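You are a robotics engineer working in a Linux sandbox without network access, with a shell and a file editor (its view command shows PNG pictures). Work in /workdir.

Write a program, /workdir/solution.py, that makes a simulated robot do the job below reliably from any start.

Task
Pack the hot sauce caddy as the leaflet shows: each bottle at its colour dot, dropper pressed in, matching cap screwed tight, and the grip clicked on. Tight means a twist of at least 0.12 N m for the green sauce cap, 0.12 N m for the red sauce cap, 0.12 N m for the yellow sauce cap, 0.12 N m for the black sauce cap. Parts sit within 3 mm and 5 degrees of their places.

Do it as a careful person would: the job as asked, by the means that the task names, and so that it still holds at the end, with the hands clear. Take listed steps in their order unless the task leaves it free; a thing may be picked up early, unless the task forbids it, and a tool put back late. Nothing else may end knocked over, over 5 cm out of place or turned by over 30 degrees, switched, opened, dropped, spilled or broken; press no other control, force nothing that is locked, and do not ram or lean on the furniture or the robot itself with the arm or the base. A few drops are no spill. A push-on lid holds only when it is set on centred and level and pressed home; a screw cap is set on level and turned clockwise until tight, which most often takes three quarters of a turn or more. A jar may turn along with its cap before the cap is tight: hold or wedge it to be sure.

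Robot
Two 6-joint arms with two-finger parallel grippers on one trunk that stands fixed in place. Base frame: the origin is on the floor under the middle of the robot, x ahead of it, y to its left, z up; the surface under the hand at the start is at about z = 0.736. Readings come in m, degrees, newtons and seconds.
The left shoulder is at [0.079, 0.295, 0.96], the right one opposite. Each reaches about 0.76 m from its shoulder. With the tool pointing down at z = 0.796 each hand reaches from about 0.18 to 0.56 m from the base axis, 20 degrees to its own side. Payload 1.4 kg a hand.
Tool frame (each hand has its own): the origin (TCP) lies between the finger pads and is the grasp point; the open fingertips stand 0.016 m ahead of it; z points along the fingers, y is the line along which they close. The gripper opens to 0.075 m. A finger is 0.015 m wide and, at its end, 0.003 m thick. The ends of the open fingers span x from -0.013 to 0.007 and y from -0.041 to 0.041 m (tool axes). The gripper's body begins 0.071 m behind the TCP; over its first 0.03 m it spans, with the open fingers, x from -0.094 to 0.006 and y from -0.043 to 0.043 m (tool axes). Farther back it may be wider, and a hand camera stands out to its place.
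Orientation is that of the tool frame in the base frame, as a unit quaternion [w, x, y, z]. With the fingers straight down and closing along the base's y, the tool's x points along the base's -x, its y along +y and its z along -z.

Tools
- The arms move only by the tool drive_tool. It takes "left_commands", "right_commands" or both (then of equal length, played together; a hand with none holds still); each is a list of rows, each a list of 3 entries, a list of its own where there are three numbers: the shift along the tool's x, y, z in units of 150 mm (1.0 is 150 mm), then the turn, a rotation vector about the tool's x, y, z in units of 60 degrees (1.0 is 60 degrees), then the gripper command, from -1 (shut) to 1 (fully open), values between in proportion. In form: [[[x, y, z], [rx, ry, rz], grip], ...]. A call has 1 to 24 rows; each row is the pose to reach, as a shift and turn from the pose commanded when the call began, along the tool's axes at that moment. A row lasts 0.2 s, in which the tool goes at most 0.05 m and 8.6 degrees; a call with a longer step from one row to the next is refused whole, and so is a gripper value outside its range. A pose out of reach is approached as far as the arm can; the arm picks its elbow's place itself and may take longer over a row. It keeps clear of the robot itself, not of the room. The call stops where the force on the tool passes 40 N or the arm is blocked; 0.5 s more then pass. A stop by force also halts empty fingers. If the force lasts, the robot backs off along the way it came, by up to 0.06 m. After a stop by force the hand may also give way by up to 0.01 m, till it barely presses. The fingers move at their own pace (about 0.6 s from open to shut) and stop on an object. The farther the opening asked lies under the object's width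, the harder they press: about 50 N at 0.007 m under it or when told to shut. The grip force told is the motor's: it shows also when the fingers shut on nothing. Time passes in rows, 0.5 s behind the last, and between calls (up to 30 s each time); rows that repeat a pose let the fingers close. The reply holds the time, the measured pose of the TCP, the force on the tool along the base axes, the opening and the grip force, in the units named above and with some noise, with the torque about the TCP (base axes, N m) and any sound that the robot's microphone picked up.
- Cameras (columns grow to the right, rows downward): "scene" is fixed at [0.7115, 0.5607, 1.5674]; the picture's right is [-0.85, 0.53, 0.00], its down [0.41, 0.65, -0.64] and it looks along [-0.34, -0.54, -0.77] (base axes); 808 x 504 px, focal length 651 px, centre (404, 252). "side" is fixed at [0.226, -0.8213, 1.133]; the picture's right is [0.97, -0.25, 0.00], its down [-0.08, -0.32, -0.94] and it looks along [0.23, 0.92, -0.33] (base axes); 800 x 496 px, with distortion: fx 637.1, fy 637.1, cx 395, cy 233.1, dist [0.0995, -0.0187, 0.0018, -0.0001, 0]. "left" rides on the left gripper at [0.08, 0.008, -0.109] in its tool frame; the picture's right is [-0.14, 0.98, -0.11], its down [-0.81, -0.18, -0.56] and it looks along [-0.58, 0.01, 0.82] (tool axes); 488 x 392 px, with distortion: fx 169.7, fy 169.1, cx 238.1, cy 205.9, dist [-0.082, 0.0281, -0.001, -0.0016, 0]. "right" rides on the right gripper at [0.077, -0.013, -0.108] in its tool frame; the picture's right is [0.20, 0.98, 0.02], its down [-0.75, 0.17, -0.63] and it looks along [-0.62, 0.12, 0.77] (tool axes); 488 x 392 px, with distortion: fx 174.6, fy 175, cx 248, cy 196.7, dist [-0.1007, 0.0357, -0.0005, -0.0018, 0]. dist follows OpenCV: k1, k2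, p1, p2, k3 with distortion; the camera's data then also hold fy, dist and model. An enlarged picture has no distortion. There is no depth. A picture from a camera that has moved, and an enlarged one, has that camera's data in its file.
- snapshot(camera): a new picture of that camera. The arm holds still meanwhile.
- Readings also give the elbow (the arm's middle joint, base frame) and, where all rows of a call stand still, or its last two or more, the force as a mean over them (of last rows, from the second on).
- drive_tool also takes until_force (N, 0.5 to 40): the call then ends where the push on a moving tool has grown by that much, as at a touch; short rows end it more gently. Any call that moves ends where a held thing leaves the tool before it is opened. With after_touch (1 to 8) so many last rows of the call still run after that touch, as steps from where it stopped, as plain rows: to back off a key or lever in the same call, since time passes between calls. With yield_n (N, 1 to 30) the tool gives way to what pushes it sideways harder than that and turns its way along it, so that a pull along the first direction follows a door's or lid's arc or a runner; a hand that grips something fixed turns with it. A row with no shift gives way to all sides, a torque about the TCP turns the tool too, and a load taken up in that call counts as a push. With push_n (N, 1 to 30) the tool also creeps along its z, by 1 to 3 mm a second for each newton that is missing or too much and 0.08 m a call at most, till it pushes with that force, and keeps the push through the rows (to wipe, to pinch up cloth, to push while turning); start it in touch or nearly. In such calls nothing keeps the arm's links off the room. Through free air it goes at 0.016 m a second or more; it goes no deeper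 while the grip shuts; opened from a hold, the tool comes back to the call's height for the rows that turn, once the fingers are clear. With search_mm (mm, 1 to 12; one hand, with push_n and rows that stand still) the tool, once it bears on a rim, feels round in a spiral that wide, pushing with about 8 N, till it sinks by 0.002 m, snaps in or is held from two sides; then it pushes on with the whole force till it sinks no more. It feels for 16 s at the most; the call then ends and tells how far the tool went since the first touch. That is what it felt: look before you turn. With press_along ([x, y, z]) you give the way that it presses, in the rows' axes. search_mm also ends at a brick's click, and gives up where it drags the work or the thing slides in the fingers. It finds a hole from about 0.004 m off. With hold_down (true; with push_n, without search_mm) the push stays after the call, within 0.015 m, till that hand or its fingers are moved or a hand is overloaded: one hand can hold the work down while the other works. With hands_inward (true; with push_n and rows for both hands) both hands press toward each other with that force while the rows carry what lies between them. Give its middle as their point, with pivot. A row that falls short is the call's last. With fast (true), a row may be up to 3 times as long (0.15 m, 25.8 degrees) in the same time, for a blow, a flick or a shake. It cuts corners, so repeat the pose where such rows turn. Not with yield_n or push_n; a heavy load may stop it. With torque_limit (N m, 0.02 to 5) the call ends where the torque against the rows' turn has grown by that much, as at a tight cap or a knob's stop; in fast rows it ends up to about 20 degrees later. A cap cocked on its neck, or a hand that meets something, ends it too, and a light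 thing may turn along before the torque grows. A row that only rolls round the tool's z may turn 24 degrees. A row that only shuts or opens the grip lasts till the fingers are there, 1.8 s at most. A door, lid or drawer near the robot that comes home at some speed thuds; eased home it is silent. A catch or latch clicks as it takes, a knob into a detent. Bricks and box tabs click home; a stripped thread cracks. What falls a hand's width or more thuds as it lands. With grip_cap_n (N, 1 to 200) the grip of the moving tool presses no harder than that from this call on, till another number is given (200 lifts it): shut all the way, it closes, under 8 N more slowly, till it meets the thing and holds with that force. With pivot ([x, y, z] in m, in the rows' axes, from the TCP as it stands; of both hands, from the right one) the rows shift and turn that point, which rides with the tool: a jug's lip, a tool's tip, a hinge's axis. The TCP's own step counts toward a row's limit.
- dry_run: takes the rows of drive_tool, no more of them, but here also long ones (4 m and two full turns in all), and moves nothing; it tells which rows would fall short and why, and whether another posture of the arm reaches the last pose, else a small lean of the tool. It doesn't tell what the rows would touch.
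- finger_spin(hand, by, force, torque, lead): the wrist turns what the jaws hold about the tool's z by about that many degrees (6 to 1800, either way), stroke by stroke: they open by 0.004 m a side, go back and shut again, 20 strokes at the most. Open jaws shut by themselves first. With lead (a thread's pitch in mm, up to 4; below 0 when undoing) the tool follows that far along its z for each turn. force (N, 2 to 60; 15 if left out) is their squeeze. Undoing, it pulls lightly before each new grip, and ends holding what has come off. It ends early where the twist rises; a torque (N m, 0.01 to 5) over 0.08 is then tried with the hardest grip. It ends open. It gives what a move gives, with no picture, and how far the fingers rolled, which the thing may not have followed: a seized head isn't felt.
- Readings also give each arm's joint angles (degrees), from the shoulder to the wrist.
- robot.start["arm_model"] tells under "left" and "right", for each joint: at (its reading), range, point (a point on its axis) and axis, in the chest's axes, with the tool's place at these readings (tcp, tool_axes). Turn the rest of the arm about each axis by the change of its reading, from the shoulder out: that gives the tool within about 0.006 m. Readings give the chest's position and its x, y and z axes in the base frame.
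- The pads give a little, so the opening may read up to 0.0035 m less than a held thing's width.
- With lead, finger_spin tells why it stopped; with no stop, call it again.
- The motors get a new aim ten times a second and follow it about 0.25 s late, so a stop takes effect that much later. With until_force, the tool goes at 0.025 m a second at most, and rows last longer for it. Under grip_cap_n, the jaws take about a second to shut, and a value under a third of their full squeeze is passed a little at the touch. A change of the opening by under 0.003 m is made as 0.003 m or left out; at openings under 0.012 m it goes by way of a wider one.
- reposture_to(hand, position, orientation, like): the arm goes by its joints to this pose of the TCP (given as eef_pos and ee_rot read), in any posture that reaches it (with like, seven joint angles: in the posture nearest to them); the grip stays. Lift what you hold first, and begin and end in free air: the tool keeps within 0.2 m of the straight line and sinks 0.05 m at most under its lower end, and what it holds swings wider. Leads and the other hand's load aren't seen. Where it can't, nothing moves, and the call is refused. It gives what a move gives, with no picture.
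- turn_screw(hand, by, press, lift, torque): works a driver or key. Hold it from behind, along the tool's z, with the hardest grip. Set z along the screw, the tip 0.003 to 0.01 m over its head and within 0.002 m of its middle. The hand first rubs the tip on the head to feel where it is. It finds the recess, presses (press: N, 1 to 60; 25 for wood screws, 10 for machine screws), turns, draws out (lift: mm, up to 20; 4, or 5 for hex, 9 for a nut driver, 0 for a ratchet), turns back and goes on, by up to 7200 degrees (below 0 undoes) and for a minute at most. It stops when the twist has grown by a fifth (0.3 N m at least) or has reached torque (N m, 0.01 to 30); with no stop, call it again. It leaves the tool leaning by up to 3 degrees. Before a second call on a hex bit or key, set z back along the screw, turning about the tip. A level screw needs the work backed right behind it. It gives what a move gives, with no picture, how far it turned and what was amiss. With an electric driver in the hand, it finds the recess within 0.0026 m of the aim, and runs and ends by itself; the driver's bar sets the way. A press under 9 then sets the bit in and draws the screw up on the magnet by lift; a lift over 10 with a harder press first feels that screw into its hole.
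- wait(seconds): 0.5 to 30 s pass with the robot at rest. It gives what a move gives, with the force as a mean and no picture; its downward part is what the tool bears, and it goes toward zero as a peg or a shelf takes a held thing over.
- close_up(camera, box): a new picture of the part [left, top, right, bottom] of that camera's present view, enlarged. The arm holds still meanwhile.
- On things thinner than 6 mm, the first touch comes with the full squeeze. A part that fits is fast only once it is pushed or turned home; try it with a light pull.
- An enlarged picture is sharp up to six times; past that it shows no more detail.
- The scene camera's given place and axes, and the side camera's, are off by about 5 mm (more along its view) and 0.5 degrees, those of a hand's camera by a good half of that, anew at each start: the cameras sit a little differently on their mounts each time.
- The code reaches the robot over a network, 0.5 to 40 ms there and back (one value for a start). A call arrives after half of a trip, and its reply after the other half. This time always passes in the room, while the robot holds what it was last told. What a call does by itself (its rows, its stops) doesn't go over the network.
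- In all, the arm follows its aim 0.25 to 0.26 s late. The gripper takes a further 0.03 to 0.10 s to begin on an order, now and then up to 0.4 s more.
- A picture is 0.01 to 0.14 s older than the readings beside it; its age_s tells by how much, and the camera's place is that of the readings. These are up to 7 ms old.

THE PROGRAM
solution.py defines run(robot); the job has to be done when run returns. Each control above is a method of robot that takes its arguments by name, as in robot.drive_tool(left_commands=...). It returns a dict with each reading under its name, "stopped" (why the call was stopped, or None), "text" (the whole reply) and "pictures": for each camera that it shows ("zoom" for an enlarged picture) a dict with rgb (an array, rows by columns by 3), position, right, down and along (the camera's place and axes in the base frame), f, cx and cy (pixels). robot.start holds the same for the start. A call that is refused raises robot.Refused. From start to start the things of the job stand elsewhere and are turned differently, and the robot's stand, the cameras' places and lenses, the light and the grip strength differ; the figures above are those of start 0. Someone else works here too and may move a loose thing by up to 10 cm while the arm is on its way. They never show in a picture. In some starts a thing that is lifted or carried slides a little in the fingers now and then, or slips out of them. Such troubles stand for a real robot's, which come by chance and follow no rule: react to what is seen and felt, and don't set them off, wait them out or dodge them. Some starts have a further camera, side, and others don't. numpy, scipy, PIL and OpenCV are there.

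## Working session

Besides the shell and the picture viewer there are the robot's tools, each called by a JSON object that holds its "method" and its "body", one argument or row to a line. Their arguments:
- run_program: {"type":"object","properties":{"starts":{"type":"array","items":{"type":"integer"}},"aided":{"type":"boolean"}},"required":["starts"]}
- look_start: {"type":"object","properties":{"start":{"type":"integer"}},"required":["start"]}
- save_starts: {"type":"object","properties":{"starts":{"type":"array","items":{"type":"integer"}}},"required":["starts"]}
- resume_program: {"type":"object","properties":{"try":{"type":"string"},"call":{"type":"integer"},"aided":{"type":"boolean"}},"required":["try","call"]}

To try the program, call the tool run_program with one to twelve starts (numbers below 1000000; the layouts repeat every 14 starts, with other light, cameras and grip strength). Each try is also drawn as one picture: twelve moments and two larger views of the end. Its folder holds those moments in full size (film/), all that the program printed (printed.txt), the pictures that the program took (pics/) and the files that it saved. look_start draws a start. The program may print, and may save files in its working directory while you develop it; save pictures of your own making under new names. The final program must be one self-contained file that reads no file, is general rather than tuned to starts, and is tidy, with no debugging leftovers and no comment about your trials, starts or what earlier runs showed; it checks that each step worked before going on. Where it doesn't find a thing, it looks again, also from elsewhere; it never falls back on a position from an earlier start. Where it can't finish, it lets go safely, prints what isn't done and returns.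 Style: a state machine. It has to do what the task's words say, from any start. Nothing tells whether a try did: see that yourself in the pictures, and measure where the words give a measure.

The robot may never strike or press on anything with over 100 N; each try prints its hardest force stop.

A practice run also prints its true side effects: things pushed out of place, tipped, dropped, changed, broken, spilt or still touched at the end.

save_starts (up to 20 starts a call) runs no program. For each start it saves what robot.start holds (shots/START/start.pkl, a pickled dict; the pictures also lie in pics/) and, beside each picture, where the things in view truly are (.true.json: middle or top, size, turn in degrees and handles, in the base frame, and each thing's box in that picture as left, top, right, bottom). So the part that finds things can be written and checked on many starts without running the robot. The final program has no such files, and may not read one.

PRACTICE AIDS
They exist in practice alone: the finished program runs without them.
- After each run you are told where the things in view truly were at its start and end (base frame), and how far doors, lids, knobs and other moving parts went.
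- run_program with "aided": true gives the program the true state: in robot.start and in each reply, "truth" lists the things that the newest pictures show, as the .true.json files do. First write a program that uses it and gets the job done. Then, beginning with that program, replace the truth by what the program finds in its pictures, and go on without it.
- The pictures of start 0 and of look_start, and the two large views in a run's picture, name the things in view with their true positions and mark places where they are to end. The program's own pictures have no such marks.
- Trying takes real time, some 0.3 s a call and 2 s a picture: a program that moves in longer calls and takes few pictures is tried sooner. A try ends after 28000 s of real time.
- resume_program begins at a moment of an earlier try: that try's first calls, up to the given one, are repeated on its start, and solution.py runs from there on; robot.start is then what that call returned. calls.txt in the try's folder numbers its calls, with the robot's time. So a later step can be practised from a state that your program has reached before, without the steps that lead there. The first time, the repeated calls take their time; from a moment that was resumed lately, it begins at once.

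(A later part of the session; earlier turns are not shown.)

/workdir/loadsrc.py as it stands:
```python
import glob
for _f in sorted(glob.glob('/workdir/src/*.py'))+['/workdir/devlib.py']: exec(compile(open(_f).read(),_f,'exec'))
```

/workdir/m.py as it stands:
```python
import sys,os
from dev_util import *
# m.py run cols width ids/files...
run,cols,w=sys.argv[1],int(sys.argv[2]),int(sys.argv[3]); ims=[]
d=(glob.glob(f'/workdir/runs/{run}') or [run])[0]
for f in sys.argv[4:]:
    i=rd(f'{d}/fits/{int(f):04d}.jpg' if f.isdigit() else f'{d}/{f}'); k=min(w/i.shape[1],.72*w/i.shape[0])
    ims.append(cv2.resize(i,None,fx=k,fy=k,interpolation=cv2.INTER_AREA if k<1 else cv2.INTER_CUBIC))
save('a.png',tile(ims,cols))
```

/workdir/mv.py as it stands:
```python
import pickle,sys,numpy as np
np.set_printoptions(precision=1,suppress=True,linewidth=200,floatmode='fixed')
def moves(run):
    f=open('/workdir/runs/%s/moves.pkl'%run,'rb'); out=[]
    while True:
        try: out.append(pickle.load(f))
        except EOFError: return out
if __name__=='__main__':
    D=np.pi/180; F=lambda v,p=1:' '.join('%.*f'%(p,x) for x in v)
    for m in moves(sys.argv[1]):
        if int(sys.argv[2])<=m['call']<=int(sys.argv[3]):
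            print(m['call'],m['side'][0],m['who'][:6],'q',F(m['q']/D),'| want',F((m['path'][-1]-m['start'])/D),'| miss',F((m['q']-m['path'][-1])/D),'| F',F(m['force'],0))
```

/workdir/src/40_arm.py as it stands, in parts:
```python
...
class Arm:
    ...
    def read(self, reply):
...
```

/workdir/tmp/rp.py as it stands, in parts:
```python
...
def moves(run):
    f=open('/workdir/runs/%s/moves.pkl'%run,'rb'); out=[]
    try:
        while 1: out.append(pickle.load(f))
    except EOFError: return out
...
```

```bash
cd /workdir && cat > tmp/veto.py <<'E'
import re,glob,sys
n=0
for f in sorted(glob.glob('runs/04[34]_*/log.txt')):
    for l in open(f):
        if '  fit' not in l: continue
        v=re.findall(r'#\d+ (\w\w) (!?)(-?[\d.]+)/([\d.]+)',l)
        ok=[x for x in v if not x[1]]; ref=[x for x in v if x[1] and float(x[3])>=.7]
        if ok: n+=1
        if ok and len(ref)>=len(ok) and not ('start33' in f and 'green cap' in l): print(f[5:16],re.sub(' +',' ',l.strip())[:170])
print(n)
E
python tmp/veto.py; grep -h "TROUBLE" runs/04[34]_*/log.txt | grep -v "green cap" | cut -d' ' -f2- | sort | uniq -c | sort -rn; grep -c TROUBLE runs/04[34]_*/log.txt
```

```text
043_start14 [47] fit green bottle x2 1 #7 le 0.93/1.0 d0.9 #8 ri !0.62/1.0 d0.4 #9 sc 0.93/1.0 d0.3 #10 si !0.59/1.0 d0.4
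043_start18 [242] fit tall divider x2 6 #114 le !0.39/0.8 d0.5 #115 ri 0.71/0.9 d1.4 #116 sc !0.48/0.8 d0.6 #117 si !0.44/0.8 d0.3
043_start18 [1424] fit red cap x2 8 #629 le !0.41/1.0 d1.5 #630 ri 0.96/0.7 d1.5 #631 sc !0.24/1.0 d1.5 #632 si 0.95/0.6 d1.5
043_start22 [937] fit black cap x2 1 #409 le 0.92/1.0 d1.2 #410 ri !0.36/1.0 d0.5
044_start19 [428] fit black bottle x2 16 #189 le !0.26/0.8 d24.7 #190 ri 0.69/0.7 d24.7 #191 sc !0.18/1.0 d24.7
4373
     10 TROUBLE GRIP no hand can move the grip as it seems to lie
      3 TROUBLE BOTTLES the black bottle isn't where it was
      2 TROUBLE GRIP the grip isn't where it was
      2 TROUBLE CAPS something holds the left hand back
      1 TROUBLE TIGHTEN the hands can't get at the black cap
      1 TROUBLE TIGHTEN something holds the right hand back
      1 TROUBLE GRIP the grip has been tried too often
      1 TROUBLE DROPPERS the fingers missed the dropper
      1 TROUBLE DROPPERS the dropper isn't where it was
      1 TROUBLE DROPPERS no hand can move the dropper as it seems to lie
      1 TROUBLE CAPS the left arm was stopped: stopped in row 7 (left hand): the held thing left the tool; the commanded pose is now the measured one
      1 TROUBLE BOTTLES the red bottle has been tried too often
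      1 TROUBLE BOTTLES the left arm was stopped: stopped in row 5 (left hand): the held thing left the tool; the commanded pose is now the measured one
runs/043_start14/log.txt:1
runs/043_start16/log.txt:0
runs/043_start18/log.txt:0
runs/043_start19/log.txt:1
runs/043_start22/log.txt:1
runs/043_start23/log.txt:0
runs/043_start24/log.txt:3
runs/043_start25/log.txt:0
runs/044_start19/log.txt:3
runs/044_start28/log.txt:0
runs/044_start29/log.txt:12
runs/044_start31/log.txt:1
runs/044_start33/log.txt:11
runs/044_start34/log.txt:2
```

```bash
cd /workdir && ./L 043_start18 225 262 170 -f; echo; ./L 043_start18 1408 1436 170 -f; echo; ./L 044_start19 408 462 170 -f
```

```text
[225] press 8 [-0.6 1.6 -0.8] t[0.1 -0.5] y-0.1 [-0.5 -0.8 4.9] []
[225] down [-0.6 1.6 -0.8] t[0.1 -0.5] y-0.1 [-0.5 -0.8 4.9]
[233] fit caddy x2 1 #106 le 0.95/0.9 d1.0 #107 ri 0.98/0.8 d0.9 #108 sc 0.96/0.8 d1.0 #109 si 0.97/0.9 d1.0
[237] fit low divider x2 3 #110 le 0.92/0.6 d1.3 #111 ri 0.95/0.8 d1.3 #112 sc 0.93/0.5 d1.2 #113 si 0.87/0.4 d1.2
[237] inserted [-0.3 0.2 -0.1] t[-0.0 -0.1] y0.0 low divider [391.2 -46.2 771.8] yaw -89.8 tilt 0.1 | true [391.0 -47.0 772.0] yaw 90.0 tilt 0 || caddy [391.4 -45.9 769.3
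[237] judge low divider True [-0.3 0.2 -0.1] t[-0.0 -0.1] y0.0
[237] STATE DIVIDERS t 130 cpu 29 mb 570
[237] fetch tall divider direct 1.2 plan 1.2 right [-0.0 -3.0 178.8] slant 20 goal [391.4 -45.9 7.5] [-0.0 -0.0 1.0]
[242] fit tall divider x2 6 #114 le !0.39/0.8 d0.5 #115 ri 0.71/0.9 d1.4 #116 sc !0.48/0.8 d0.6 #117 si !0.44/0.8 d0.3
[245] grasp tall divider [555.4 -269.7 843.9] yaw -91.8 tilt 0.4 | true [552.0 -271.0 845.0] yaw 89.0 tilt 3 gap 52.7 of 53.0
[250] fit tall divider x2 6 #118 le 0.88/0.8 d4.7 #119 ri 0.98/1.0 d4.1 #120 sc 0.89/0.7 d4.9 #121 si 0.97/0.8 d4.7
[250] held tall divider [546.2 -269.7 864.0] yaw -91.4 tilt 2.1 | true [547.0 -271.0 864.0] yaw 89.0 tilt 2 [0.2 -3.1 -0.3] [-1.2 -0.4 -0.7]
[256] fit caddy x2 3 #122 le 0.93/0.8 d0.0 #123 ri 0.94/0.6 d1.8 #124 sc 0.96/0.8 d0.1 #125 si 0.95/0.8 d0.0
[260] fit tall divider x2 1 #126 le 0.86/0.9 d0.5 #127 ri 0.97/1.0 d0.3 #128 sc 0.92/0.8 d0.5 #129 si 0.94/1.0 d0.3

[1408] fit dropper x2 0 
[1411] fit red bottle x2 1 #623 le 0.87/0.8 d0.7 #624 sc 0.91/0.6 d0.6
[1415] fit red cap x2 3 #625 le 0.93/1.0 d1.1 #626 ri 0.95/0.7 d1.4 #627 sc 0.97/1.0 d1.3 #628 si 0.94/0.6 d1.3
[1415] inserted [-0.1 0.1 -1.1] t[0.1 0.2] red cap [359.0 -15.7 902.3] yaw -119.9 tilt 0.0 | true [359.0 -17.0 901.0] yaw -89.0 tilt 0 || red bottle [359.2 -15.6 822.2] y
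[1415] judge red cap True [-0.1 0.1 -1.1] t[0.1 0.2]
[1415] STATE CAPS t 1139 cpu 100 mb 570
[1416] TEXT every row is in reach
[1417] TEXT every row is in reach
[1418] TEXT every row is in reach
[1418] screwing red cap right cost 7.5 slant 14 stroke 75
[1424] fit red cap x2 8 #629 le !0.41/1.0 d1.5 #630 ri 0.96/0.7 d1.5 #631 sc !0.24/1.0 d1.5 #632 si 0.95/0.6 d1.5
[1426] fit red bottle x2 5 #633 le 0.81/0.5 d1.1
[1434] grasp red bottle [358.8 -16.4 821.9] yaw 0.1 tilt 0.3 | true [358.0 -16.0 821.0] yaw -82.0 tilt 1 gap 30.2 of 30.5

[409] fit caddy x2 1 #180 le 0.88/0.6 d0.5 #181 ri 0.93/0.6 d0.5 #182 sc 0.95/0.6 d0.1
[409] STATE CADDY t 272 cpu 41 mb 465
[414] fit black bottle x2 2 #183 le 0.93/1.0 d1.1 #184 ri 0.97/0.9 d1.8 #185 sc 0.99/1.0 d1.5
[425] fit black bottle x2 0 #186 le !0.10/0.8 d0.0 #187 ri !0.31/0.7 d0.0 #188 sc !0.23/1.0 d0.0
[428] fit black bottle x2 16 #189 le !0.26/0.8 d24.7 #190 ri 0.69/0.7 d24.7 #191 sc !0.18/1.0 d24.7
[428] put down black bottle [519.6 240.9 826.6] yaw -89.3 tilt 1.0 | true [511.0 229.0 829.0] yaw -164.0 tilt 0
[428] fetch black bottle direct 1.4 plan 1.4 left [-0.0 -5.8 138.9] slant 38 goal [423.5 31.3 7.4] [0.0 0.0 1.0]
[432] fit black bottle x2 50 #192 le 0.91/1.0 d15.6 #193 ri 0.92/0.6 d15.6 #194 sc 0.99/0.9 d15.7
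[438] grasp black bottle [511.6 227.6 828.7] yaw -84.1 tilt 0.2 | true [511.0 228.0 829.0] yaw -164.0 tilt 0 gap 23.1 of 23.5
[442] fit black bottle x2 1 #195 le 0.95/1.0 d0.4 #196 ri 0.94/0.6 d0.3 #197 sc 0.99/1.0 d0.3
[442] held black bottle [514.5 226.8 844.2] yaw -84.0 tilt 0.6 | true [514.0 228.0 844.0] yaw -164.0 tilt 1 [-0.1 -0.1 0.1] [0.3 0.2 -0.0]
[447] fit caddy x2 5 #198 le 0.89/0.6 d1.5 #199 ri 0.93/0.6 d0.5 #200 sc 0.95/0.6 d0.2
[450] fit black bottle x2 3 #201 le 0.96/1.0 d0.4 #202 ri 0.88/0.3 d0.6 #203 sc 0.93/0.6 d0.6
[458] fit caddy x2 1 #204 le 0.88/0.6 d0.4 #205 ri 0.93/0.6 d0.0 #206 sc 0.95/0.6 d0.1
[461] fit black bottle x2 1 #207 le 0.96/1.0 d0.3 #208 sc 0.90/0.5 d0.2
[461] line_up [0.7 -0.3 51.5] t[-0.1 -0.1] black bottle [424.1 30.7 877.3] yaw 164.6 tilt 0.1 | true [424.0 31.0 878.0] yaw 84.0 tilt 0 || caddy [391.1 2.8 774.6] yaw -1.
[462] peck 0 [-0.2 0.0 48.3] t[0.3 -0.2] of 50.0 [-1.6 0.8 -2.1]
```

```bash
cd /workdir && python m.py 043_start18 4 300 629 630 631 632 && cp tmp/a.png tmp/a1.png && python m.py 044_start19 4 300 183 184 185 186 187 188 192 194 && python -c "
import cv2,numpy as np
a=cv2.imread('tmp/a1.png');b=cv2.imread('tmp/a.png');w=max(a.shape[1],b.shape[1])
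cv2.imwrite('tmp/a.png',np.vstack([np.pad(i,((0,0),(0,w-i.shape[1]),(0,0))) for i in (a,b)]))"; python mv.py 044_start19 409 426; ./L 044_start19 370 409 170 -f
```

```text
410 r travel q -5.2 -1.6 94.3 80.0 89.6 15.1 | want -0.1 0.0 0.3 -0.4 0.1 -0.1 | miss -0.2 -0.0 -0.4 0.4 -0.0 -0.0 | F 1 0 1
411 l travel q -2.6 45.0 57.3 75.8 87.9 89.7 | want -32.6 5.2 2.7 -7.8 0.3 -1.5 | miss -0.2 0.1 0.8 -0.5 0.2 -0.0 | F -2 0 -2
415 l glide q -2.0 45.4 58.7 73.5 87.7 89.7 | want 0.4 0.2 1.7 -2.2 -0.1 -0.0 | miss 0.2 0.1 -0.3 -0.1 -0.0 0.0 | F -0 0 -1
416 l settle q -2.0 45.3 58.7 74.2 87.9 90.1 | want 0.0 0.0 0.0 0.4 0.4 0.2 | miss -0.0 -0.1 -0.0 0.3 -0.1 0.2 | F -2 1 -3
417 l settle q -2.0 45.3 58.6 73.9 87.9 89.8 | want 0.0 0.0 0.0 -0.3 0.1 -0.3 | miss 0.0 0.0 -0.1 0.0 -0.2 -0.0 | F 1 0 -3
418 l glide q -2.5 44.9 60.4 72.4 87.5 89.7 | want -0.5 -0.2 1.9 -1.8 -0.2 -0.2 | miss 0.0 -0.3 -0.1 0.3 -0.2 0.1 | F 5 0 -1
419 l let_go q -2.4 44.8 60.8 75.2 81.0 89.8 | want 0.0 0.0 0.0 0.0 0.0 0.0 | miss 0.0 -0.1 0.4 2.8 -6.5 0.1 | F -1 -1 -2
421 l glide q -2.1 45.4 54.9 83.4 73.1 89.9 | want 0.3 0.8 -5.7 5.0 -0.0 0.0 | miss 0.0 -0.3 0.2 -0.1 0.0 0.0 | F -5 -0 -1
422 l let_go q -2.3 44.2 50.5 86.0 72.7 89.7 | want -0.1 -0.9 -4.1 3.1 -0.4 -0.2 | miss -0.1 -0.3 -0.4 -0.5 -0.0 -0.1 | F -0 -0 -1
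[377] down [-0.6 0.2 -0.0] t[-0.1 0.2] [-1.6 1.0 -2.4]
[384] fit caddy x2 5 #175 le 0.86/0.5 d0.6 #176 ri 0.92/0.6 d1.3 #177 sc 0.95/0.6 d1.3
[385] fit black bottle x2 1 #178 sc 0.88/0.2 d2.3
[385] inserted [-1.7 2.4 0.0] t[-0.1 -0.1] black bottle [421.7 33.3 825.9] yaw -121.0 tilt 0.2 | true [421.0 34.0 826.0] yaw 168.0 tilt 0 || caddy [390.9 2.8 774.8] yaw -
[385] judge black bottle False [-1.7 2.4 0.0] t[-0.1 -0.1]
[385] STATE BOTTLES t 246 cpu 39 mb 465
[385] fetch black bottle direct 1.6 plan 1.6 left [-0.5 0.0 140.1] slant 0 goal [423.5 31.1 7.4] [0.0 0.0 1.0]
[388] fit black bottle x2 0 #179 sc 0.89/0.3 d0.1
[393] grasp black bottle [421.7 33.4 825.9] yaw -121.0 tilt 0.3 | true [421.0 34.0 826.0] yaw 168.0 tilt 0 gap 23.1 of 23.5
[395] fit black bottle x2 0 
[396] fit black bottle x2 0 
[396] TROUBLE BOTTLES the black bottle isn't where it was
[396] STATE RECOVER t 256 cpu 40 mb 465
[398] regain right [0.0 0.0 0.1 -0.1 -0.1 0.0]
[404] regain left [0.0 0.1 0.1 -0.1 0.1 0.0]
[409] fit caddy x2 1 #180 le 0.88/0.6 d0.5 #181 ri 0.93/0.6 d0.5 #182 sc 0.95/0.6 d0.1
[409] STATE CADDY t 272 cpu 41 mb 465
```

View /workdir/tmp/a.png

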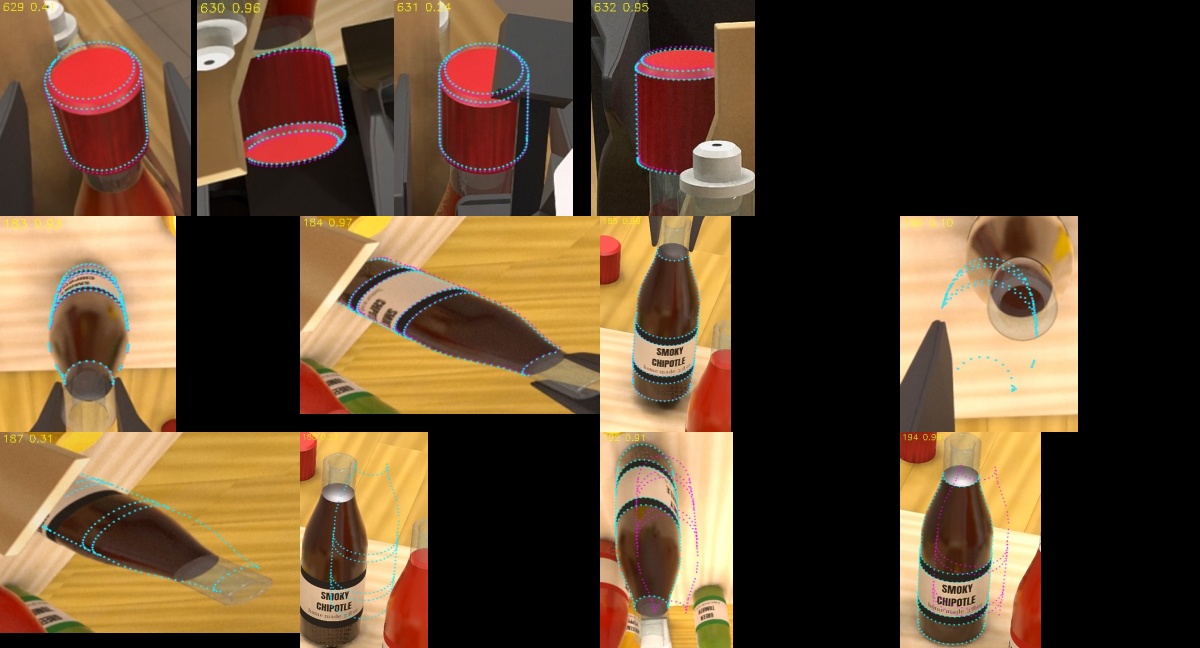

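```bash
cd /workdir && cat src/40_arm.py
```

```text
# ---------------------------------------------------------------- arms

WIDEST = 0.075


class Trouble(Exception):
    """A step went wrong and has to be taken up afresh."""


class Arm:
    """One arm: its kinematics, the errors of its readings, and how it is driven.

    The arm is also the frame of its tool. Its errors are six joint offsets, the measure of its sag,
    what its calibration is off by, and six small joint errors that fade as the arm moves on.
    """

    LOW = np.array([-147, -87, 17, -87.6, 3, -117.5]) * DEG
    HIGH = np.array([172, 117, 174, 87.6, 177, 117.5]) * DEG
    SPARE = np.array([1, 2, 12, 1.2, 1.5, 1.5]) * DEG
    STIFFNESS = np.array([80, 80, 80, 11, 10, 10])
    FRICTION = np.array([0.37, 1.12, 0.84, 0.62, 0.5, 0.5]) * DEG
    BACKLASH = np.array([0.17, 0.08, 0.02, 0.04, 0.05, 0.06]) * DEG
    SAG = np.array([0, 1.33, -0.12, 7.1, 16.2, 0]) * DEG
    COMPLIANCE = np.array([0, 0.06, 0.02, 0.36, 0.57, 0.7]) * DEG
    JITTER = np.array([0.06, 0.06, 0.06, 0.1, 0.12, 0.1]) * DEG
    SCATTER = np.array([0.11, 0.16, 0.22, 0.17, 0.11, 0.11]) * DEG
    LINKS = np.array([(20, 0, 0), (0, 0, 264), (-60, 0, 245), (0, 0, 74), (0, 0, 0), (44, 0, 166.2)]) * MM
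    HAND = LINKS[-1]

    def __init__(self, station, side):
        self.station, self.side, self.estimator = station, side, station.estimator
        self.sign = -1 if side == "left" else 1
        self.base = np.array([0.06, -0.3 * self.sign, 0.96])
        self.slots, self.calibration = self.estimator.add(self, 19), self.calibrated()
        self.errors = np.r_[0, 0.45 * DEG, 0.3 * DEG, 0, 0, 0, 1, np.zeros(12)]
        self.estimator.reset(self.slots, np.r_[np.array([0.5, 0.45, 0.4, 2.8, 1.8, 2.2]) * DEG, 0.07,
                                               spread(3, 3.5, 0.35, 0.3), self.JITTER])

        start = station.robot.start
        mount = inv(self.pose_in(start)) @ camera_pose(start["pictures"][side])
        self.mount = Frame(self.estimator, self, mount, spread(3.2, 4.5, 0.3, 0.3))
        self.fingers = [Body(finger_shape(u), self) for u in (-1, 1)]
        self.palm, self.stalk, self.wrist = (Body(s, self) for s in (palm_shape(), camera_shape(mount), wrist_shape()))
        fine, coarse = (self.fingers[1].shape.cloud(spacing * MM) for spacing in (5, 13))
        self.finger_points = np.vstack([fine[fine[:, 2] > -0.02], coarse[coarse[:, 2] <= -0.02]])
        self.palm_points = np.vstack([body.shape.cloud(18 * MM) for body in (self.palm, self.stalk)])
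        self.wrist_points = self.wrist.shape.cloud(24 * MM)

        self.held, self.width, self.opening, self.ajar, self.lost_aim = None, 0.0, WIDEST, 0.0, True
        self.push, self.sense, self.extra = np.zeros(6), np.zeros(6), np.zeros((2, 6))
        self.aim = self.q = self.joints_for(self.pose_in(start))
        self.read(start)

    # kinematics as the motors read them

    def chain(self, q):
        """The tool's pose, and for each joint its axis and a point on it."""
        R, p, joints = np.eye(3), self.base, []
        for angle, axis, link in zip(np.moveaxis(q - np.eye(6)[4] * np.pi / 2, -1, 0), (2, 1, 1, 1, 0, 2), self.LINKS):
            sense = 1 if axis == 1 else self.sign
            R = R @ rot(axis, sense * angle)
            joints.append((sense * R[..., axis], p))
            p = p + R @ link
        return pose(R, p), joints

    def forward(self, q):
        return self.chain(q)[0]

    def screws(self, q, at=0):
        """How each joint moves (three rows) and turns (three rows) the tool, told at a point of the room."""
        return np.stack([np.concatenate([np.cross(axis, at - p), axis], -1) for axis, p in self.chain(q)[1]], -1)

    def joints_for(self, T):
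        wrist = T[..., :3, 3] - T[..., :3, :3] @ self.HAND - self.base
        turn = heading(wrist)
        M = rot(2, -turn) @ T[..., :3, :3]
        pitch = np.arctan2(M[..., 0, 2], M[..., 2, 2]) % (2 * np.pi)
        out, up = norm(wrist[..., :2]) - 0.02 - 0.074 * np.sin(pitch), wrist[..., 2] - 0.074 * np.cos(pitch)
        upper, fore = 0.264, np.hypot(0.06, 0.245)
        bend = np.arccos(np.clip((out ** 2 + up ** 2 - upper ** 2 - fore ** 2) / (2 * upper * fore), -1, 1))
        shoulder = np.arctan2(out, up) - np.arctan2(fore * np.sin(bend), upper + fore * np.cos(bend))
        elbow = bend + np.arctan2(0.06, 0.245)
        yaw, roll = -np.arcsin(np.clip(M[..., 1, 2], -1, 1)), np.arctan2(M[..., 1, 0], M[..., 1, 1])
        return np.stack([self.sign * turn, shoulder, elbow, pitch - shoulder - elbow,
                         self.sign * yaw + np.pi / 2, self.sign * roll], -1)

    def spine(self, q):
        """Points along the arm, from the shoulder to the fingers."""
        upper = rot(2, self.sign * q[..., 0]) @ rot(1, q[..., 1]) @ [0, 0, 0.27]
        hand = np.moveaxis(apply(self.forward(q), [-self.HAND * [1, 1, 1.5], -0.3 * self.HAND]), -2, 0)
        joints = [self.base + 0 * upper, self.base + upper, *hand]
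        return np.concatenate([np.linspace(a, b, 5, axis=-2)[..., 1:, :] for a, b in zip(joints, joints[1:])], -2)

    def jacobian(self, q):
        return self.screws(q, self.forward(q)[:3, 3])

    def levers(self, q, middle=(-0.04, 0, -0.14)):
        """The lever about each joint of the hand's weight, or of another that rides on the tool."""
        T, joints = self.chain(q)
        x, y = np.moveaxis(T[..., :2, :] @ [*middle, 1], -1, 0)
        return np.stack([axis[..., 1] * (x - p[..., 0]) - axis[..., 0] * (y - p[..., 1]) for axis, p in joints], -1)

    def burden(self, q):
        """The torque of the held part about each joint."""
        if not self.held:
            return 0
        middle = apply(self.held.frame.T, [self.held.shape.centre * self.held.scale])[0]
        return self.held.kind.weight * self.held.scale ** 3 * self.levers(q, middle)

    def slack(self, q):
        """How far the joints are from their nearest limit."""
        return (np.minimum(q - self.LOW, self.HIGH - q) - self.SPARE).min(-1)

    @staticmethod
    def sweep(a, b):
        """About how far the hand's farthest point travels between two sets of joints."""
        step = b - a
        return np.hypot(norm(step * [0.45, 0.3, 0.25, 0.05, 0.2, 0.12]), 0.2 * step[..., 1:4].sum(-1))

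    # the true pose

    def calibrated(self):
        """The twist by which the robot's own calibration makes up for each error where the hand mostly works."""
        middle, rest = np.array([0.43, -0.29 * self.sign, 0.88]), np.eye(6)
        points = middle + corners((-0.08, 0.08), (-0.08, 0.08), (-0.04, 0.04))
        moves = np.vstack([np.hstack([np.eye(3), -cross_matrix(p)]) for p in points])
        misses = np.vstack([self.jacobian(q)[:3] @ np.column_stack([np.eye(6), self.SAG * self.levers(q)])
                            for q in self.joints_for(pose(DOWN, points))])
        rest[:3, 3:] = cross_matrix(middle)
        return np.hstack([-np.linalg.pinv(moves) @ misses, rest, np.zeros((6, 6))])

    def offsets(self, q, errors):
        """True joint angles less their readings. The calibration turns no joint by more than 0.15 rad."""
        turns = np.linalg.solve(self.screws(q) + 1e-9 * np.eye(6), (errors @ self.calibration.T)[..., None])[..., 0]
        turns /= np.maximum(np.abs(turns).max(-1, keepdims=True) / 0.15, 1)
        sag = self.SAG * self.levers(q) + self.COMPLIANCE * self.burden(q)
        return turns + errors[..., :6] + errors[..., 6:7] * sag + errors[..., 13:]

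    def world(self):
        errors = self.errors + self.estimator.x[self.slots]
        if not np.array_equal(errors, self._errors):
            *others, q = self.q + self.offsets(self.q, errors + 1e-7 * np.eye(20, 19)) - self.BACKLASH * self.sense
            self._errors, self._world, self._twist = errors, self.forward(q), self.screws(q) @ (others - q).T / 1e-7
        return self._world

    def twist(self):
        self.world()
        return np.pad(self._twist, ((0, 0), (self.slots.start, len(self.estimator.x) - self.slots.stop)))

    def absorb(self):
        self.errors = self.errors + self.estimator.x[self.slots]

    def rough_solve(self, T, rounds=2):
        """The joint readings that put the tool truly at each pose, but for the backlash."""
        q = true = self.joints_for(T)
        for _ in range(rounds):
            q = true - self.offsets(q, self.errors)
        return q

    def solve(self, T):
        q = self.rough_solve(T, 7)
        step = q + self.BACKLASH * self.sense - self.q
        return q + self.BACKLASH * np.where(np.abs(step) > 0.02 * DEG, np.sign(step), self.sense)

    def nearest(self, T):
        """The joints within their limits that bring the fingers nearest to where a tool pose has them."""
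        q, limits, points = self.rough_solve(T), (self.LOW + DEG, self.HIGH - DEG), PAD + 0.04 * circle(4)
        if np.array_equal(q, np.clip(q, *limits)):
            return q
        return least_squares(lambda q: apply(self.predict(q) - T, points).ravel(), np.clip(q, *limits),
                             bounds=limits, method="dogbox", max_nfev=5).x

    def predict(self, q):
        """About where the tool truly is at joint readings."""
        return self.forward(q + self.offsets(q, self.errors))

    def hides(self, points, eye, grow):
        """Whether the upper arm or the forearm lies between each point and the eye."""
        links = self._links - eye
        along = unit(points - eye) @ links.T
        aside = np.sum(links ** 2, 1) - along ** 2
        return ((aside < (0.042 + grow) ** 2) & (along > 0) & (along < norm(points - eye)[:, None])).any(1)

    def exerting(self, q, force, at):
        """The lead of the joints' aim that exerts a force at a point."""
        return self.jacobian(q).T @ np.r_[force, np.cross(at - self.predict(q)[:3, 3], force)] / self.STIFFNESS

    def unrolled(self, q):
        """The wrist's frame in the tool's axes."""
        return pose(rot(2, -self.sign * q[..., 5]), -self.HAND * [1, 0, 0])

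    def hand_at(self, q, opening):
        """The bodies of the hand as they would stand at joint readings."""
        table = self.station.table
        tool = inv(table.world()) @ self.predict(q)
        offsets = [pose(p=(0, -opening / 2, 0)), pose(p=(0, opening / 2, 0)), np.eye(4), np.eye(4), self.unrolled(q)]
        return [Body(body.shape, table, tool @ offset)
                for body, offset in zip([*self.fingers, self.palm, self.stalk, self.wrist], offsets)]

    def hand_cloud(self, q, opening):
        """Points on the hand at joint readings."""
        finger, tool = self.finger_points + [0, opening / 2, 0], self.predict(q)
        return np.concatenate([apply(tool, np.vstack([finger, finger * [1, -1, 1], self.palm_points])),
                               apply(tool @ self.unrolled(q), self.wrist_points)], -2)

    def cloud(self, q):
        """Points on the hand as it is now, and on what it holds, at joint readings."""
        if not self.held:
            return self.hand_cloud(q, max(self.opening, self.gap))
        load = apply(self.predict(q) @ inv(self.world()) @ self.held.sized, self.held.kind.cloud)
        return np.concatenate([self.hand_cloud(q, self.gap), load], -2)

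    # readings and commands

    def pose_in(self, reply):
        R = Rotation.from_quat(np.roll(reply[self.side + "_ee_rot"], -1)).as_matrix()
        return pose(R, reply[self.side + "_eef_pos"])

    def read(self, reply):
        q, T = np.delete(reply[self.side + "_joint angles"], 2) * DEG, self.pose_in(reply)
        F = shifted(self.forward(q), reply["chest position"] - self.base * UP)
        weights = np.repeat([1 / 1.4e-4, 1 / 0.002], 3)
        J = self.jacobian(q)
        miss = np.r_[T[:3, 3] - F[:3, 3], to_rotvec(T[:3, :3] @ F[:3, :3].T)]
        q += np.linalg.solve(J.T * weights ** 2 @ J + np.eye(6) / (0.1 * DEG) ** 2, J.T @ (weights ** 2 * miss))
        keep = np.exp(-np.abs(q - self.q).sum() / (60 * DEG))
        self.errors[13:] *= keep
        self.estimator.fade(slice(self.slots.start + 13, self.slots.stop), keep, self.JITTER)
        self.sense = np.clip(self.sense + (q - self.q) / self.BACKLASH, -1, 1)
        self.q, self._errors, self._links = q, None, self.spine(q)[:8]
        self.gap = reply[self.side + "_finger_gap"]
        if reply.get("stopped") or f"{self.side} hand out of reach" in reply.get("text", ""):
            self.aim, self.lost_aim = q, True
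        self.torque = np.array(reply[self.side + "_ft_torque"])
        self.force = np.array(reply.get(self.side + "_mean force") or reply[self.side + "_force"])
        self.wrist.offset = self.unrolled(q)
        for u, finger in zip((-1, 1), self.fingers):
            finger.offset = pose(p=(0, u * (self.gap + MM) / 2, 0))

    def commands(self, aims):
        """Joint aims as the argument that the robot takes."""
        grip = float(np.clip(2 * self.opening / WIDEST - 1, -1, 1))
        return {self.side + "_commands": [[(T[:3, 3] / 0.15).tolist(), (to_rotvec(T[:3, :3]) / (60 * DEG)).tolist(), grip]
                                          for T in inv(self.forward(self.aim)) @ self.forward(np.array(aims))]}

    def send(self, aims, **options):
        """Plays rows of joint aims."""
        aims, rows = np.clip(aims, self.LOW, self.HIGH), []
        for a, b in zip([self.aim, *aims], aims):
            step = inv(self.forward(a)) @ self.forward(b)
            count = int(max(norm(step[:3, 3]) / 0.045, norm(to_rotvec(step[:3, :3])) / (7.7 * DEG))) + 1
            rows += list(np.linspace(a, b, count + 1)[1:])
        for first in range(0, len(rows), 24):
            chunk = rows[first:first + 24]
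            reply = self.station.call("drive_tool", **self.commands(chunk), **options)
            if reply["stopped"] or "out of reach" in reply["text"]:
                raise Trouble(f"the {self.side} arm was stopped: {reply['stopped'] or 'out of reach'}")
            self.aim = chunk[-1]

    def regain_aim(self):
        """After a stop the commanded pose is only roughly known; an absolute move makes it exact again."""
        aim = np.clip(self.q, self.LOW + DEG, self.HIGH - DEG)
        T = self.forward(aim)
        with contextlib.suppress(self.station.robot.Refused):
            self.station.call("reposture_to", hand=self.side, position=T[:3, 3].tolist(),
                              orientation=np.roll(Rotation.from_matrix(T[:3, :3]).as_quat(), 1).tolist(),
                              like=np.insert(aim / DEG, 2, 0).tolist())
            self.aim, self.lost_aim = aim, False
        debug("regain", self.side, "REFUSED" * self.lost_aim, (self.q - aim) / DEG)  # DEV

    def lead(self, q, sense):
        """How far the aim has to lie ahead of joints that slide in the given sense, or stand."""
        width = self.FRICTION.copy()
        width[1] *= np.clip(self.levers(q)[1] / 0.35, 0.5, 1.6)
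        lead = sense * width + (self.extra[0] * (1 - sense) + self.extra[1] * (1 + sense)) / 2
        return lead - self.burden(q) / self.STIFFNESS

    def follow(self, path, push=np.zeros(6), shy=0.0, rest=2, free=False):
        """Takes the joints along a path, leading each by its friction; push is a further lead that presses.

        After a move through free air, the leads are corrected by where the joints have stopped.
        """
        aims, start, anchor, sense = [], self.q, self.q, np.zeros(6)
        for q, ahead in zip(path, [*path[1:], path[-1]]):
            moving = np.abs(ahead - anchor) > 0.02 * DEG
            sense, anchor = np.where(moving, np.sign(ahead - anchor), sense), np.where(moving, ahead, anchor)
            aims.append(q + self.lead(q, sense) - shy * sense * self.SCATTER)
        pushes = np.linspace(self.push, push, len(aims) + 1)[1:] if np.ndim(push) == 1 else np.array(push)
        self.push = pushes[-1]
        self.send([*(aims + pushes), *[aims[-1] + self.push] * rest])
        debug_move(self, start, path, sense, shy, free)  # DEV
        if free:
            miss = np.clip(self.aim - self.q - self.lead(self.q, sense), -3 * self.SCATTER, 3 * self.SCATTER)
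            stuck = np.abs(self.q - start) < 0.03 * DEG
            miss[stuck] = (sense * np.maximum(sense * miss, 1.2 * self.SCATTER))[stuck]
            self.extra = np.clip(self.extra + 0.4 * miss * [sense < 0, sense > 0], -0.9 * DEG, 0.9 * DEG)

    def settle(self, T, tolerance, points=0.02 * circle(4), lenient=UP * 0.5, patience=5):
        """Moves as few joints as will do until points that ride on the tool are where pose T puts them.

        The longer the vector lenient, the less a miss along it counts. After some tries the tolerance grows.
        """
        weights = np.eye(3) - np.outer(lenient, lenient)
        for attempt in itertools.count():
            here = apply(self.world(), points)
            miss = (apply(T, points) - here) @ weights
            worst, allowed = norm(miss).max(), tolerance * 1.3 ** max(attempt - patience, 0)
            trail = [*trail, worst / MM] if attempt else [worst / MM]  # DEV
            debug("  settle", np.array(trail)) if attempt and (worst < allowed or allowed > 3.5 * MM) else 0  # DEV
            if worst < allowed:
                return
            if allowed > 3.5 * MM:
                raise Trouble(f"something holds the {self.side} hand back")
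            if attempt == 4 and worst > 2 * MM:
                self.regain_aim()
            if worst > 3 * MM:
                self.follow(np.linspace(self.q, self.solve(T), 4)[1:], rest=1, free=True)
                continue
            J = self.jacobian(self.q).T[:, None]
            A = ((J[..., :3] + np.cross(J[..., 3:], here - self.world()[:3, 3])) @ weights).reshape(6, -1).T
            options = [(np.inf, (0,) * 6)]
            for used in list(itertools.product((0, 1), repeat=6))[1:]:
                B = A * used
                step = np.linalg.solve(B.T @ B + 0.03 ** 2 * np.eye(6), B.T @ miss.ravel())
                if self.slack(self.q + step) > min(self.slack(self.q), -0.3 * DEG) - 1e-6:
                    left = np.sum((B @ step - miss.ravel()) ** 2) + 0.1 * np.sum((B * self.SCATTER) ** 2)
                    options.append((left, tuple(step)))
            step = np.array(min(options)[1])
            step += self.BACKLASH * (np.sign(step) - self.sense) * (step != 0)
            self.follow([self.q + step], shy=0.4, rest=1, free=True)
```

```bash
cd /workdir && cat > tmp/q.py <<'E'
__name__='x'; exec(open('/workdir/tmp/rp.py').read())
for m in moves('044_start19'):
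    if 416<=m['call']<=422: print(m['call'],m['who'],'start',m['start']/DEG,'goal',m['path'][-1]/DEG,'aim',m['aim']/DEG,'q',m['q']/DEG)
import glob
for r in sorted(glob.glob('/workdir/runs/04[34]_*')):
    r=r.split('/')[-1]
    for m in moves(r):
        if np.abs(m['q']-m['path'][-1]).max()>3*DEG: print(r,m['call'],m['who'],(m['q']-m['path'][-1])/DEG,m['held'])
E
python tmp/q.py | cut -c1-220 | head -40; sed -n 417,422p runs/044_start19/calls.txt; ls runs/044_start19
```

```text
416 settle start [-2.0 45.4 58.7 73.5 87.7 89.7] goal [-2.0 45.4 58.7 73.9 88.1 89.9] aim [-2.1 44.4 58.2 74.3 87.8 90.5] q [-2.0 45.3 58.7 74.2 87.9 90.1]
417 settle start [-2.0 45.3 58.7 74.2 87.9 90.1] goal [-2.0 45.3 58.7 73.9 88.1 89.8] aim [-2.1 44.3 58.2 73.0 87.9 89.2] q [-2.0 45.3 58.6 73.9 87.9 89.8]
418 glide start [-2.0 45.3 58.6 73.9 87.9 89.8] goal [-2.5 45.1 60.5 72.1 87.7 89.6] aim [-2.9 42.7 61.0 71.2 86.2 89.0] q [-2.5 44.9 60.4 72.4 87.5 89.7]
419 let_go start [-2.5 44.9 60.4 72.4 87.5 89.7] goal [-2.5 44.9 60.4 72.4 87.5 89.7] aim [-2.6 44.4 60.4 75.6 79.0 90.2] q [-2.4 44.8 60.8 75.2 81.0 89.8]
421 glide start [-2.4 44.8 60.4 78.4 73.1 89.9] goal [-2.1 45.6 54.7 83.5 73.1 89.9] aim [-1.9 46.9 53.7 83.9 73.1 90.5] q [-2.1 45.4 54.9 83.4 73.1 89.9]
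422 let_go start [-2.1 45.4 54.9 83.4 73.1 89.9] goal [-2.2 44.4 50.8 86.5 72.7 89.8] aim [-2.6 42.9 49.8 86.9 72.0 89.1] q [-2.3 44.2 50.5 86.0 72.7 89.7]
043_start14 315 travel [ 0.3  3.3 -4.4  2.7  0.1  0.1] red bottle
043_start14 1569 travel [ 0.3  0.6 -1.5  5.6  1.6 -3.2] None
043_start14 1575 glide [-0.4  0.5 -1.3  5.1  0.8 -3.5] None
043_start14 1722 let_go [-0.0 -0.2  0.1  3.5 -0.0 -2.5] None
043_start18 1326 screw [-0.0 -0.2  0.8 -1.0  0.4  3.4] None
043_start18 1334 glide [-0.2 -1.4 14.8 -7.2  0.7  0.0] None
043_start18 1335 let_go [-0.2  1.8 -4.7  2.7  0.1 -0.1] None
043_start18 1844 screw [-0.0  0.4  0.1 -0.5  0.4  3.9] None
043_start19 393 glide [-0.2 -0.1 -0.3 -3.5  0.1 -0.4] None
043_start19 923 let_go [ 0.0  0.9  0.6 -3.3  0.1  0.0] None
043_start22 1550 screw [-0.0  0.1  0.5 -0.1 -0.1 -3.1] None
043_start22 1865 screw [ 0.1  0.5 -0.2 -0.4  0.7  3.6] None
043_start23 1347 screw [-0.0  0.3 -0.4  0.9 -0.9 -4.1] None
043_start23 1933 screw [-0.1  0.0  0.3 -0.4 -0.6  3.9] None
043_start24 931 glide [ -0.0  -3.8  16.0 -16.4   0.0  -0.0] None
043_start25 1488 glide [ 0.0  0.0 -0.5 -4.0  0.5  1.7] None
043_start25 1489 glide [ 0.1  0.1 -0.3 -3.4  0.4  1.0] None
044_start19 419 let_go [ 0.0 -0.1  0.4  2.8 -6.5  0.1] black bottle
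044_start19 1163 glide [-0.0  0.3 -0.5 -7.7  0.1 -0.0] None
044_start19 1193 travel [-0.5  0.7 -1.0  2.7  0.5 -3.9] None
044_start19 1230 glide [ -0.4  -2.7  13.0 -15.4  -0.1  -0.1] None
044_start19 1689 glide [ 0.2 -0.5  0.4 -3.4  0.4  1.8] None
044_start19 2068 turn_cap [-0.0  0.3 -0.1 -0.5  0.0  3.4] None
044_start19 2304 let_go [-0.0  0.7 -0.6 -3.5  0.1 -0.0] None
044_start28 1096 turn_cap [-0.0  0.1  0.1  0.2 -0.6 -3.3] None
044_start28 1403 turn_cap [-0.3  0.5 -0.3 -0.1 -0.1  3.1] None
044_start31 1205 settle [-0.1  0.9 -4.1  1.3 -0.2  0.0] None
044_start31 1206 settle [-0.1  0.4 -3.2  1.0  0.1 -0.0] None
044_start31 1340 settle [ 0.1  0.2 -3.1  1.3  0.0  0.1] None
044_start31 1462 turn_cap [ 0.0 -0.3  0.4  0.3 -0.6 -3.3] None
044_start34 399 let_go [ 0.1 -0.1 -0.0  3.2  2.5  0.0] black bottle
417 281.8 s drive_tool
418 283.3 s drive_tool
419 284.4 s drive_tool
420 285.9 s drive_tool
421 287.4 s drive_tool
422 288.8 s drive_tool
calls.txt
ck
film
film.png
fits
log.txt
moves.pkl
pics
printed.txt
solution.py
```

```bash
cd /workdir && grep -n "TROUBLE" runs/044_start19/log.txt runs/043_start14/log.txt; ./L 044_start19 1150 1240 150 | grep -v "stroke" | head -50; python mv.py 044_start19 1160 1200
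```

```text
runs/044_start19/log.txt:195:[396] TROUBLE BOTTLES the black bottle isn't where it was
runs/044_start19/log.txt:718:[1152] TROUBLE TIGHTEN the hands can't get at the black cap
runs/044_start19/log.txt:756:[1225] TROUBLE TIGHTEN something holds the right hand back
runs/043_start14/log.txt:861:[2214] TROUBLE GRIP the grip isn't where it was
[1150] TEXT left hand would fall short: row 4, 5, 6, 7, 8, 9 (row 4: joint 6 at its end (1 is at the shoulder); short by 0.014 m and 122.0 degrees; an
[1150] TEXT right hand would fall short: row 5, 6, 7, 8, 9 (row 5: the arm would meet the other arm; short by 0.092 m and 12.0 degrees; no clear postu
[1151] TEXT left hand would fall short: row 4, 5, 6, 7, 8, 9 (row 4: joint 6 at its end (1 is at the shoulder); short by 0.012 m and 119.0 degrees; an
[1151] TEXT right hand would fall short: row 5, 6, 7, 8, 9 (row 5: the arm would meet the other arm; short by 0.091 m and 12.0 degrees; no clear postu
[1152] TEXT left hand would fall short: row 4, 5, 6, 7, 8, 9 (row 4: joint 6 at its end (1 is at the shoulder); short by 0.012 m and 114.0 degrees; an
[1152] TEXT right hand would fall short: row 5, 6, 7, 8, 9 (row 5: the arm would meet the other arm; short by 0.09 m and 11.0 degrees; no clear postur
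[1152] TROUBLE TIGHTEN the hands can't get at the black cap
[1152] STATE RECOVER t 829 cpu 92 mb 465
[1154] regain right [0.0 0.0 0.1 -0.1 -0.0 0.0]
[1160] regain left [0.0 0.1 -0.3 -0.1 -0.0 0.1]
[1166] STATE SURVEY t 852 cpu 92 mb 465
[1183] STATE CADDY t 863 cpu 94 mb 465
[1184] TEXT left hand would fall short: row 4, 5, 6, 7, 8, 9, 10, 11, 12, 13, 14, 15, 16, 17, 18, 19 (row 4: joint 4 at its end (1 is at the shoulder)
[1184] TEXT right hand would fall short: row 5 (row 5: the arm would meet the other arm; short by 0.006 m and 1.0 degrees; another posture of the arm 
[1185] TEXT left hand would fall short: row 4, 5, 6, 7, 8, 9, 10, 11, 12, 13, 14, 15, 16, 17, 18, 19 (row 4: joint 4 at its end (1 is at the shoulder)
[1185] TEXT right hand would fall short: row 5 (row 5: the arm would meet the other arm; short by 0.006 m and 1.0 degrees; another posture of the arm 
[1186] TEXT left hand would fall short: row 4, 5, 6, 7, 8, 9, 10, 11, 12, 13, 14, 15, 16, 17, 18, 19, 20, 21, 22 (row 4: joint 4 at its end (1 is at t
[1186] TEXT right hand would fall short: row 5, 6, 7, 8 (row 5: the arm would meet the other arm; short by 0.009 m and 1.0 degrees; another posture of
[1187] TEXT left hand would fall short: row 4, 5, 6, 7, 8, 9, 10, 11, 12, 13, 14, 15, 16, 17, 18, 19, 20, 21, 22 (row 4: joint 4 at its end (1 is at t
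[1187] TEXT right hand would fall short: row 5, 6, 7, 8 (row 5: the arm would meet the other arm; short by 0.009 m and 1.0 degrees; another posture of
[1188] TEXT left hand would fall short: row 4, 5, 6, 7, 8, 9, 10, 11, 12, 13 (row 4: joint 4 at its end (1 is at the shoulder); short by 0.067 m and 2
[1189] TEXT left hand would fall short: row 4, 5, 6, 7, 8, 9, 10, 11, 12, 13, 14, 15, 16, 17, 18, 19 (row 4: joint 6 at its end (1 is at the shoulder)
[1209] grasp black bottle [422.3 31.5 825.4] yaw -1.0 tilt 0.2 | true [422.0 31.0 826.0] yaw 83.0 tilt 0 gap 29.6 of 30.0
[1222] regain right [-0.0 -0.0 0.5 -0.0 0.0 0.0]
[1225] TROUBLE TIGHTEN something holds the right hand back
[1225] STATE RECOVER t 910 cpu 96 mb 465
[1227] regain right [-0.0 0.1 -0.0 -0.0 0.0 -0.0]
[1234] regain left [-0.1 0.0 -0.0 0.1 0.0 -0.1]
[1240] STATE SURVEY t 938 cpu 97 mb 465
1161 l let_go q 34.3 42.5 47.2 85.2 67.8 -84.6 | want 0.0 0.0 0.0 0.0 0.0 0.0 | miss -0.0 -0.1 -0.6 -0.1 0.0 -0.0 | F -3 2 -2
1163 l glide q 34.3 45.6 37.2 84.4 67.9 -84.7 | want -0.0 2.8 -9.5 6.9 -0.0 -0.0 | miss -0.0 0.3 -0.5 -7.7 0.1 -0.0 | F -4 3 -3
1164 l let_go q 34.2 41.0 39.7 83.4 67.4 -84.6 | want -0.0 -4.0 1.8 -0.8 -0.1 0.0 | miss -0.0 -0.6 0.7 -0.2 -0.4 0.1 | F 3 -2 1
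1166 l travel q -7.9 1.3 94.7 64.0 73.9 -26.1 | want -41.9 -39.6 55.0 -19.3 6.2 58.6 | miss -0.2 -0.1 -0.0 -0.1 0.2 -0.1 | F 2 0 2
1167 l travel q 2.8 -0.6 99.7 78.5 86.5 -109.5 | want 11.0 -1.7 5.1 14.3 12.6 -83.1 | miss -0.3 -0.1 -0.0 0.2 0.1 -0.4 | F 2 0 1
1169 r travel q 2.4 0.8 95.1 72.0 85.6 -107.4 | want 7.4 1.6 1.1 -7.8 -4.1 -122.0 | miss 0.0 0.2 0.2 -0.1 0.0 -0.1 | F -1 -0 1
1191 r travel q -5.1 -1.8 94.3 79.8 89.8 15.1 | want -7.4 -2.3 -0.5 7.6 4.1 122.6 | miss -0.1 -0.2 -0.2 0.2 0.1 -0.0 | F 0 0 -1
1193 l travel q 12.1 53.4 86.2 56.6 8.5 71.2 | want 9.7 53.2 -12.5 -24.6 -78.6 184.6 | miss -0.5 0.7 -1.0 2.7 0.5 -3.9 | F 0 0 1
1199 l glide q 12.4 56.3 86.8 53.0 8.2 73.2 | want 0.2 2.3 1.0 -5.2 -0.4 3.6 | miss 0.1 0.6 -0.4 1.6 0.1 -1.6 | F -0 0 1
1200 l glide q 11.9 59.0 85.6 46.9 8.2 75.3 | want -0.4 3.1 -0.2 -4.7 -0.1 1.5 | miss -0.1 -0.4 -0.9 -1.4 0.1 0.6 | F 0 0 1
```

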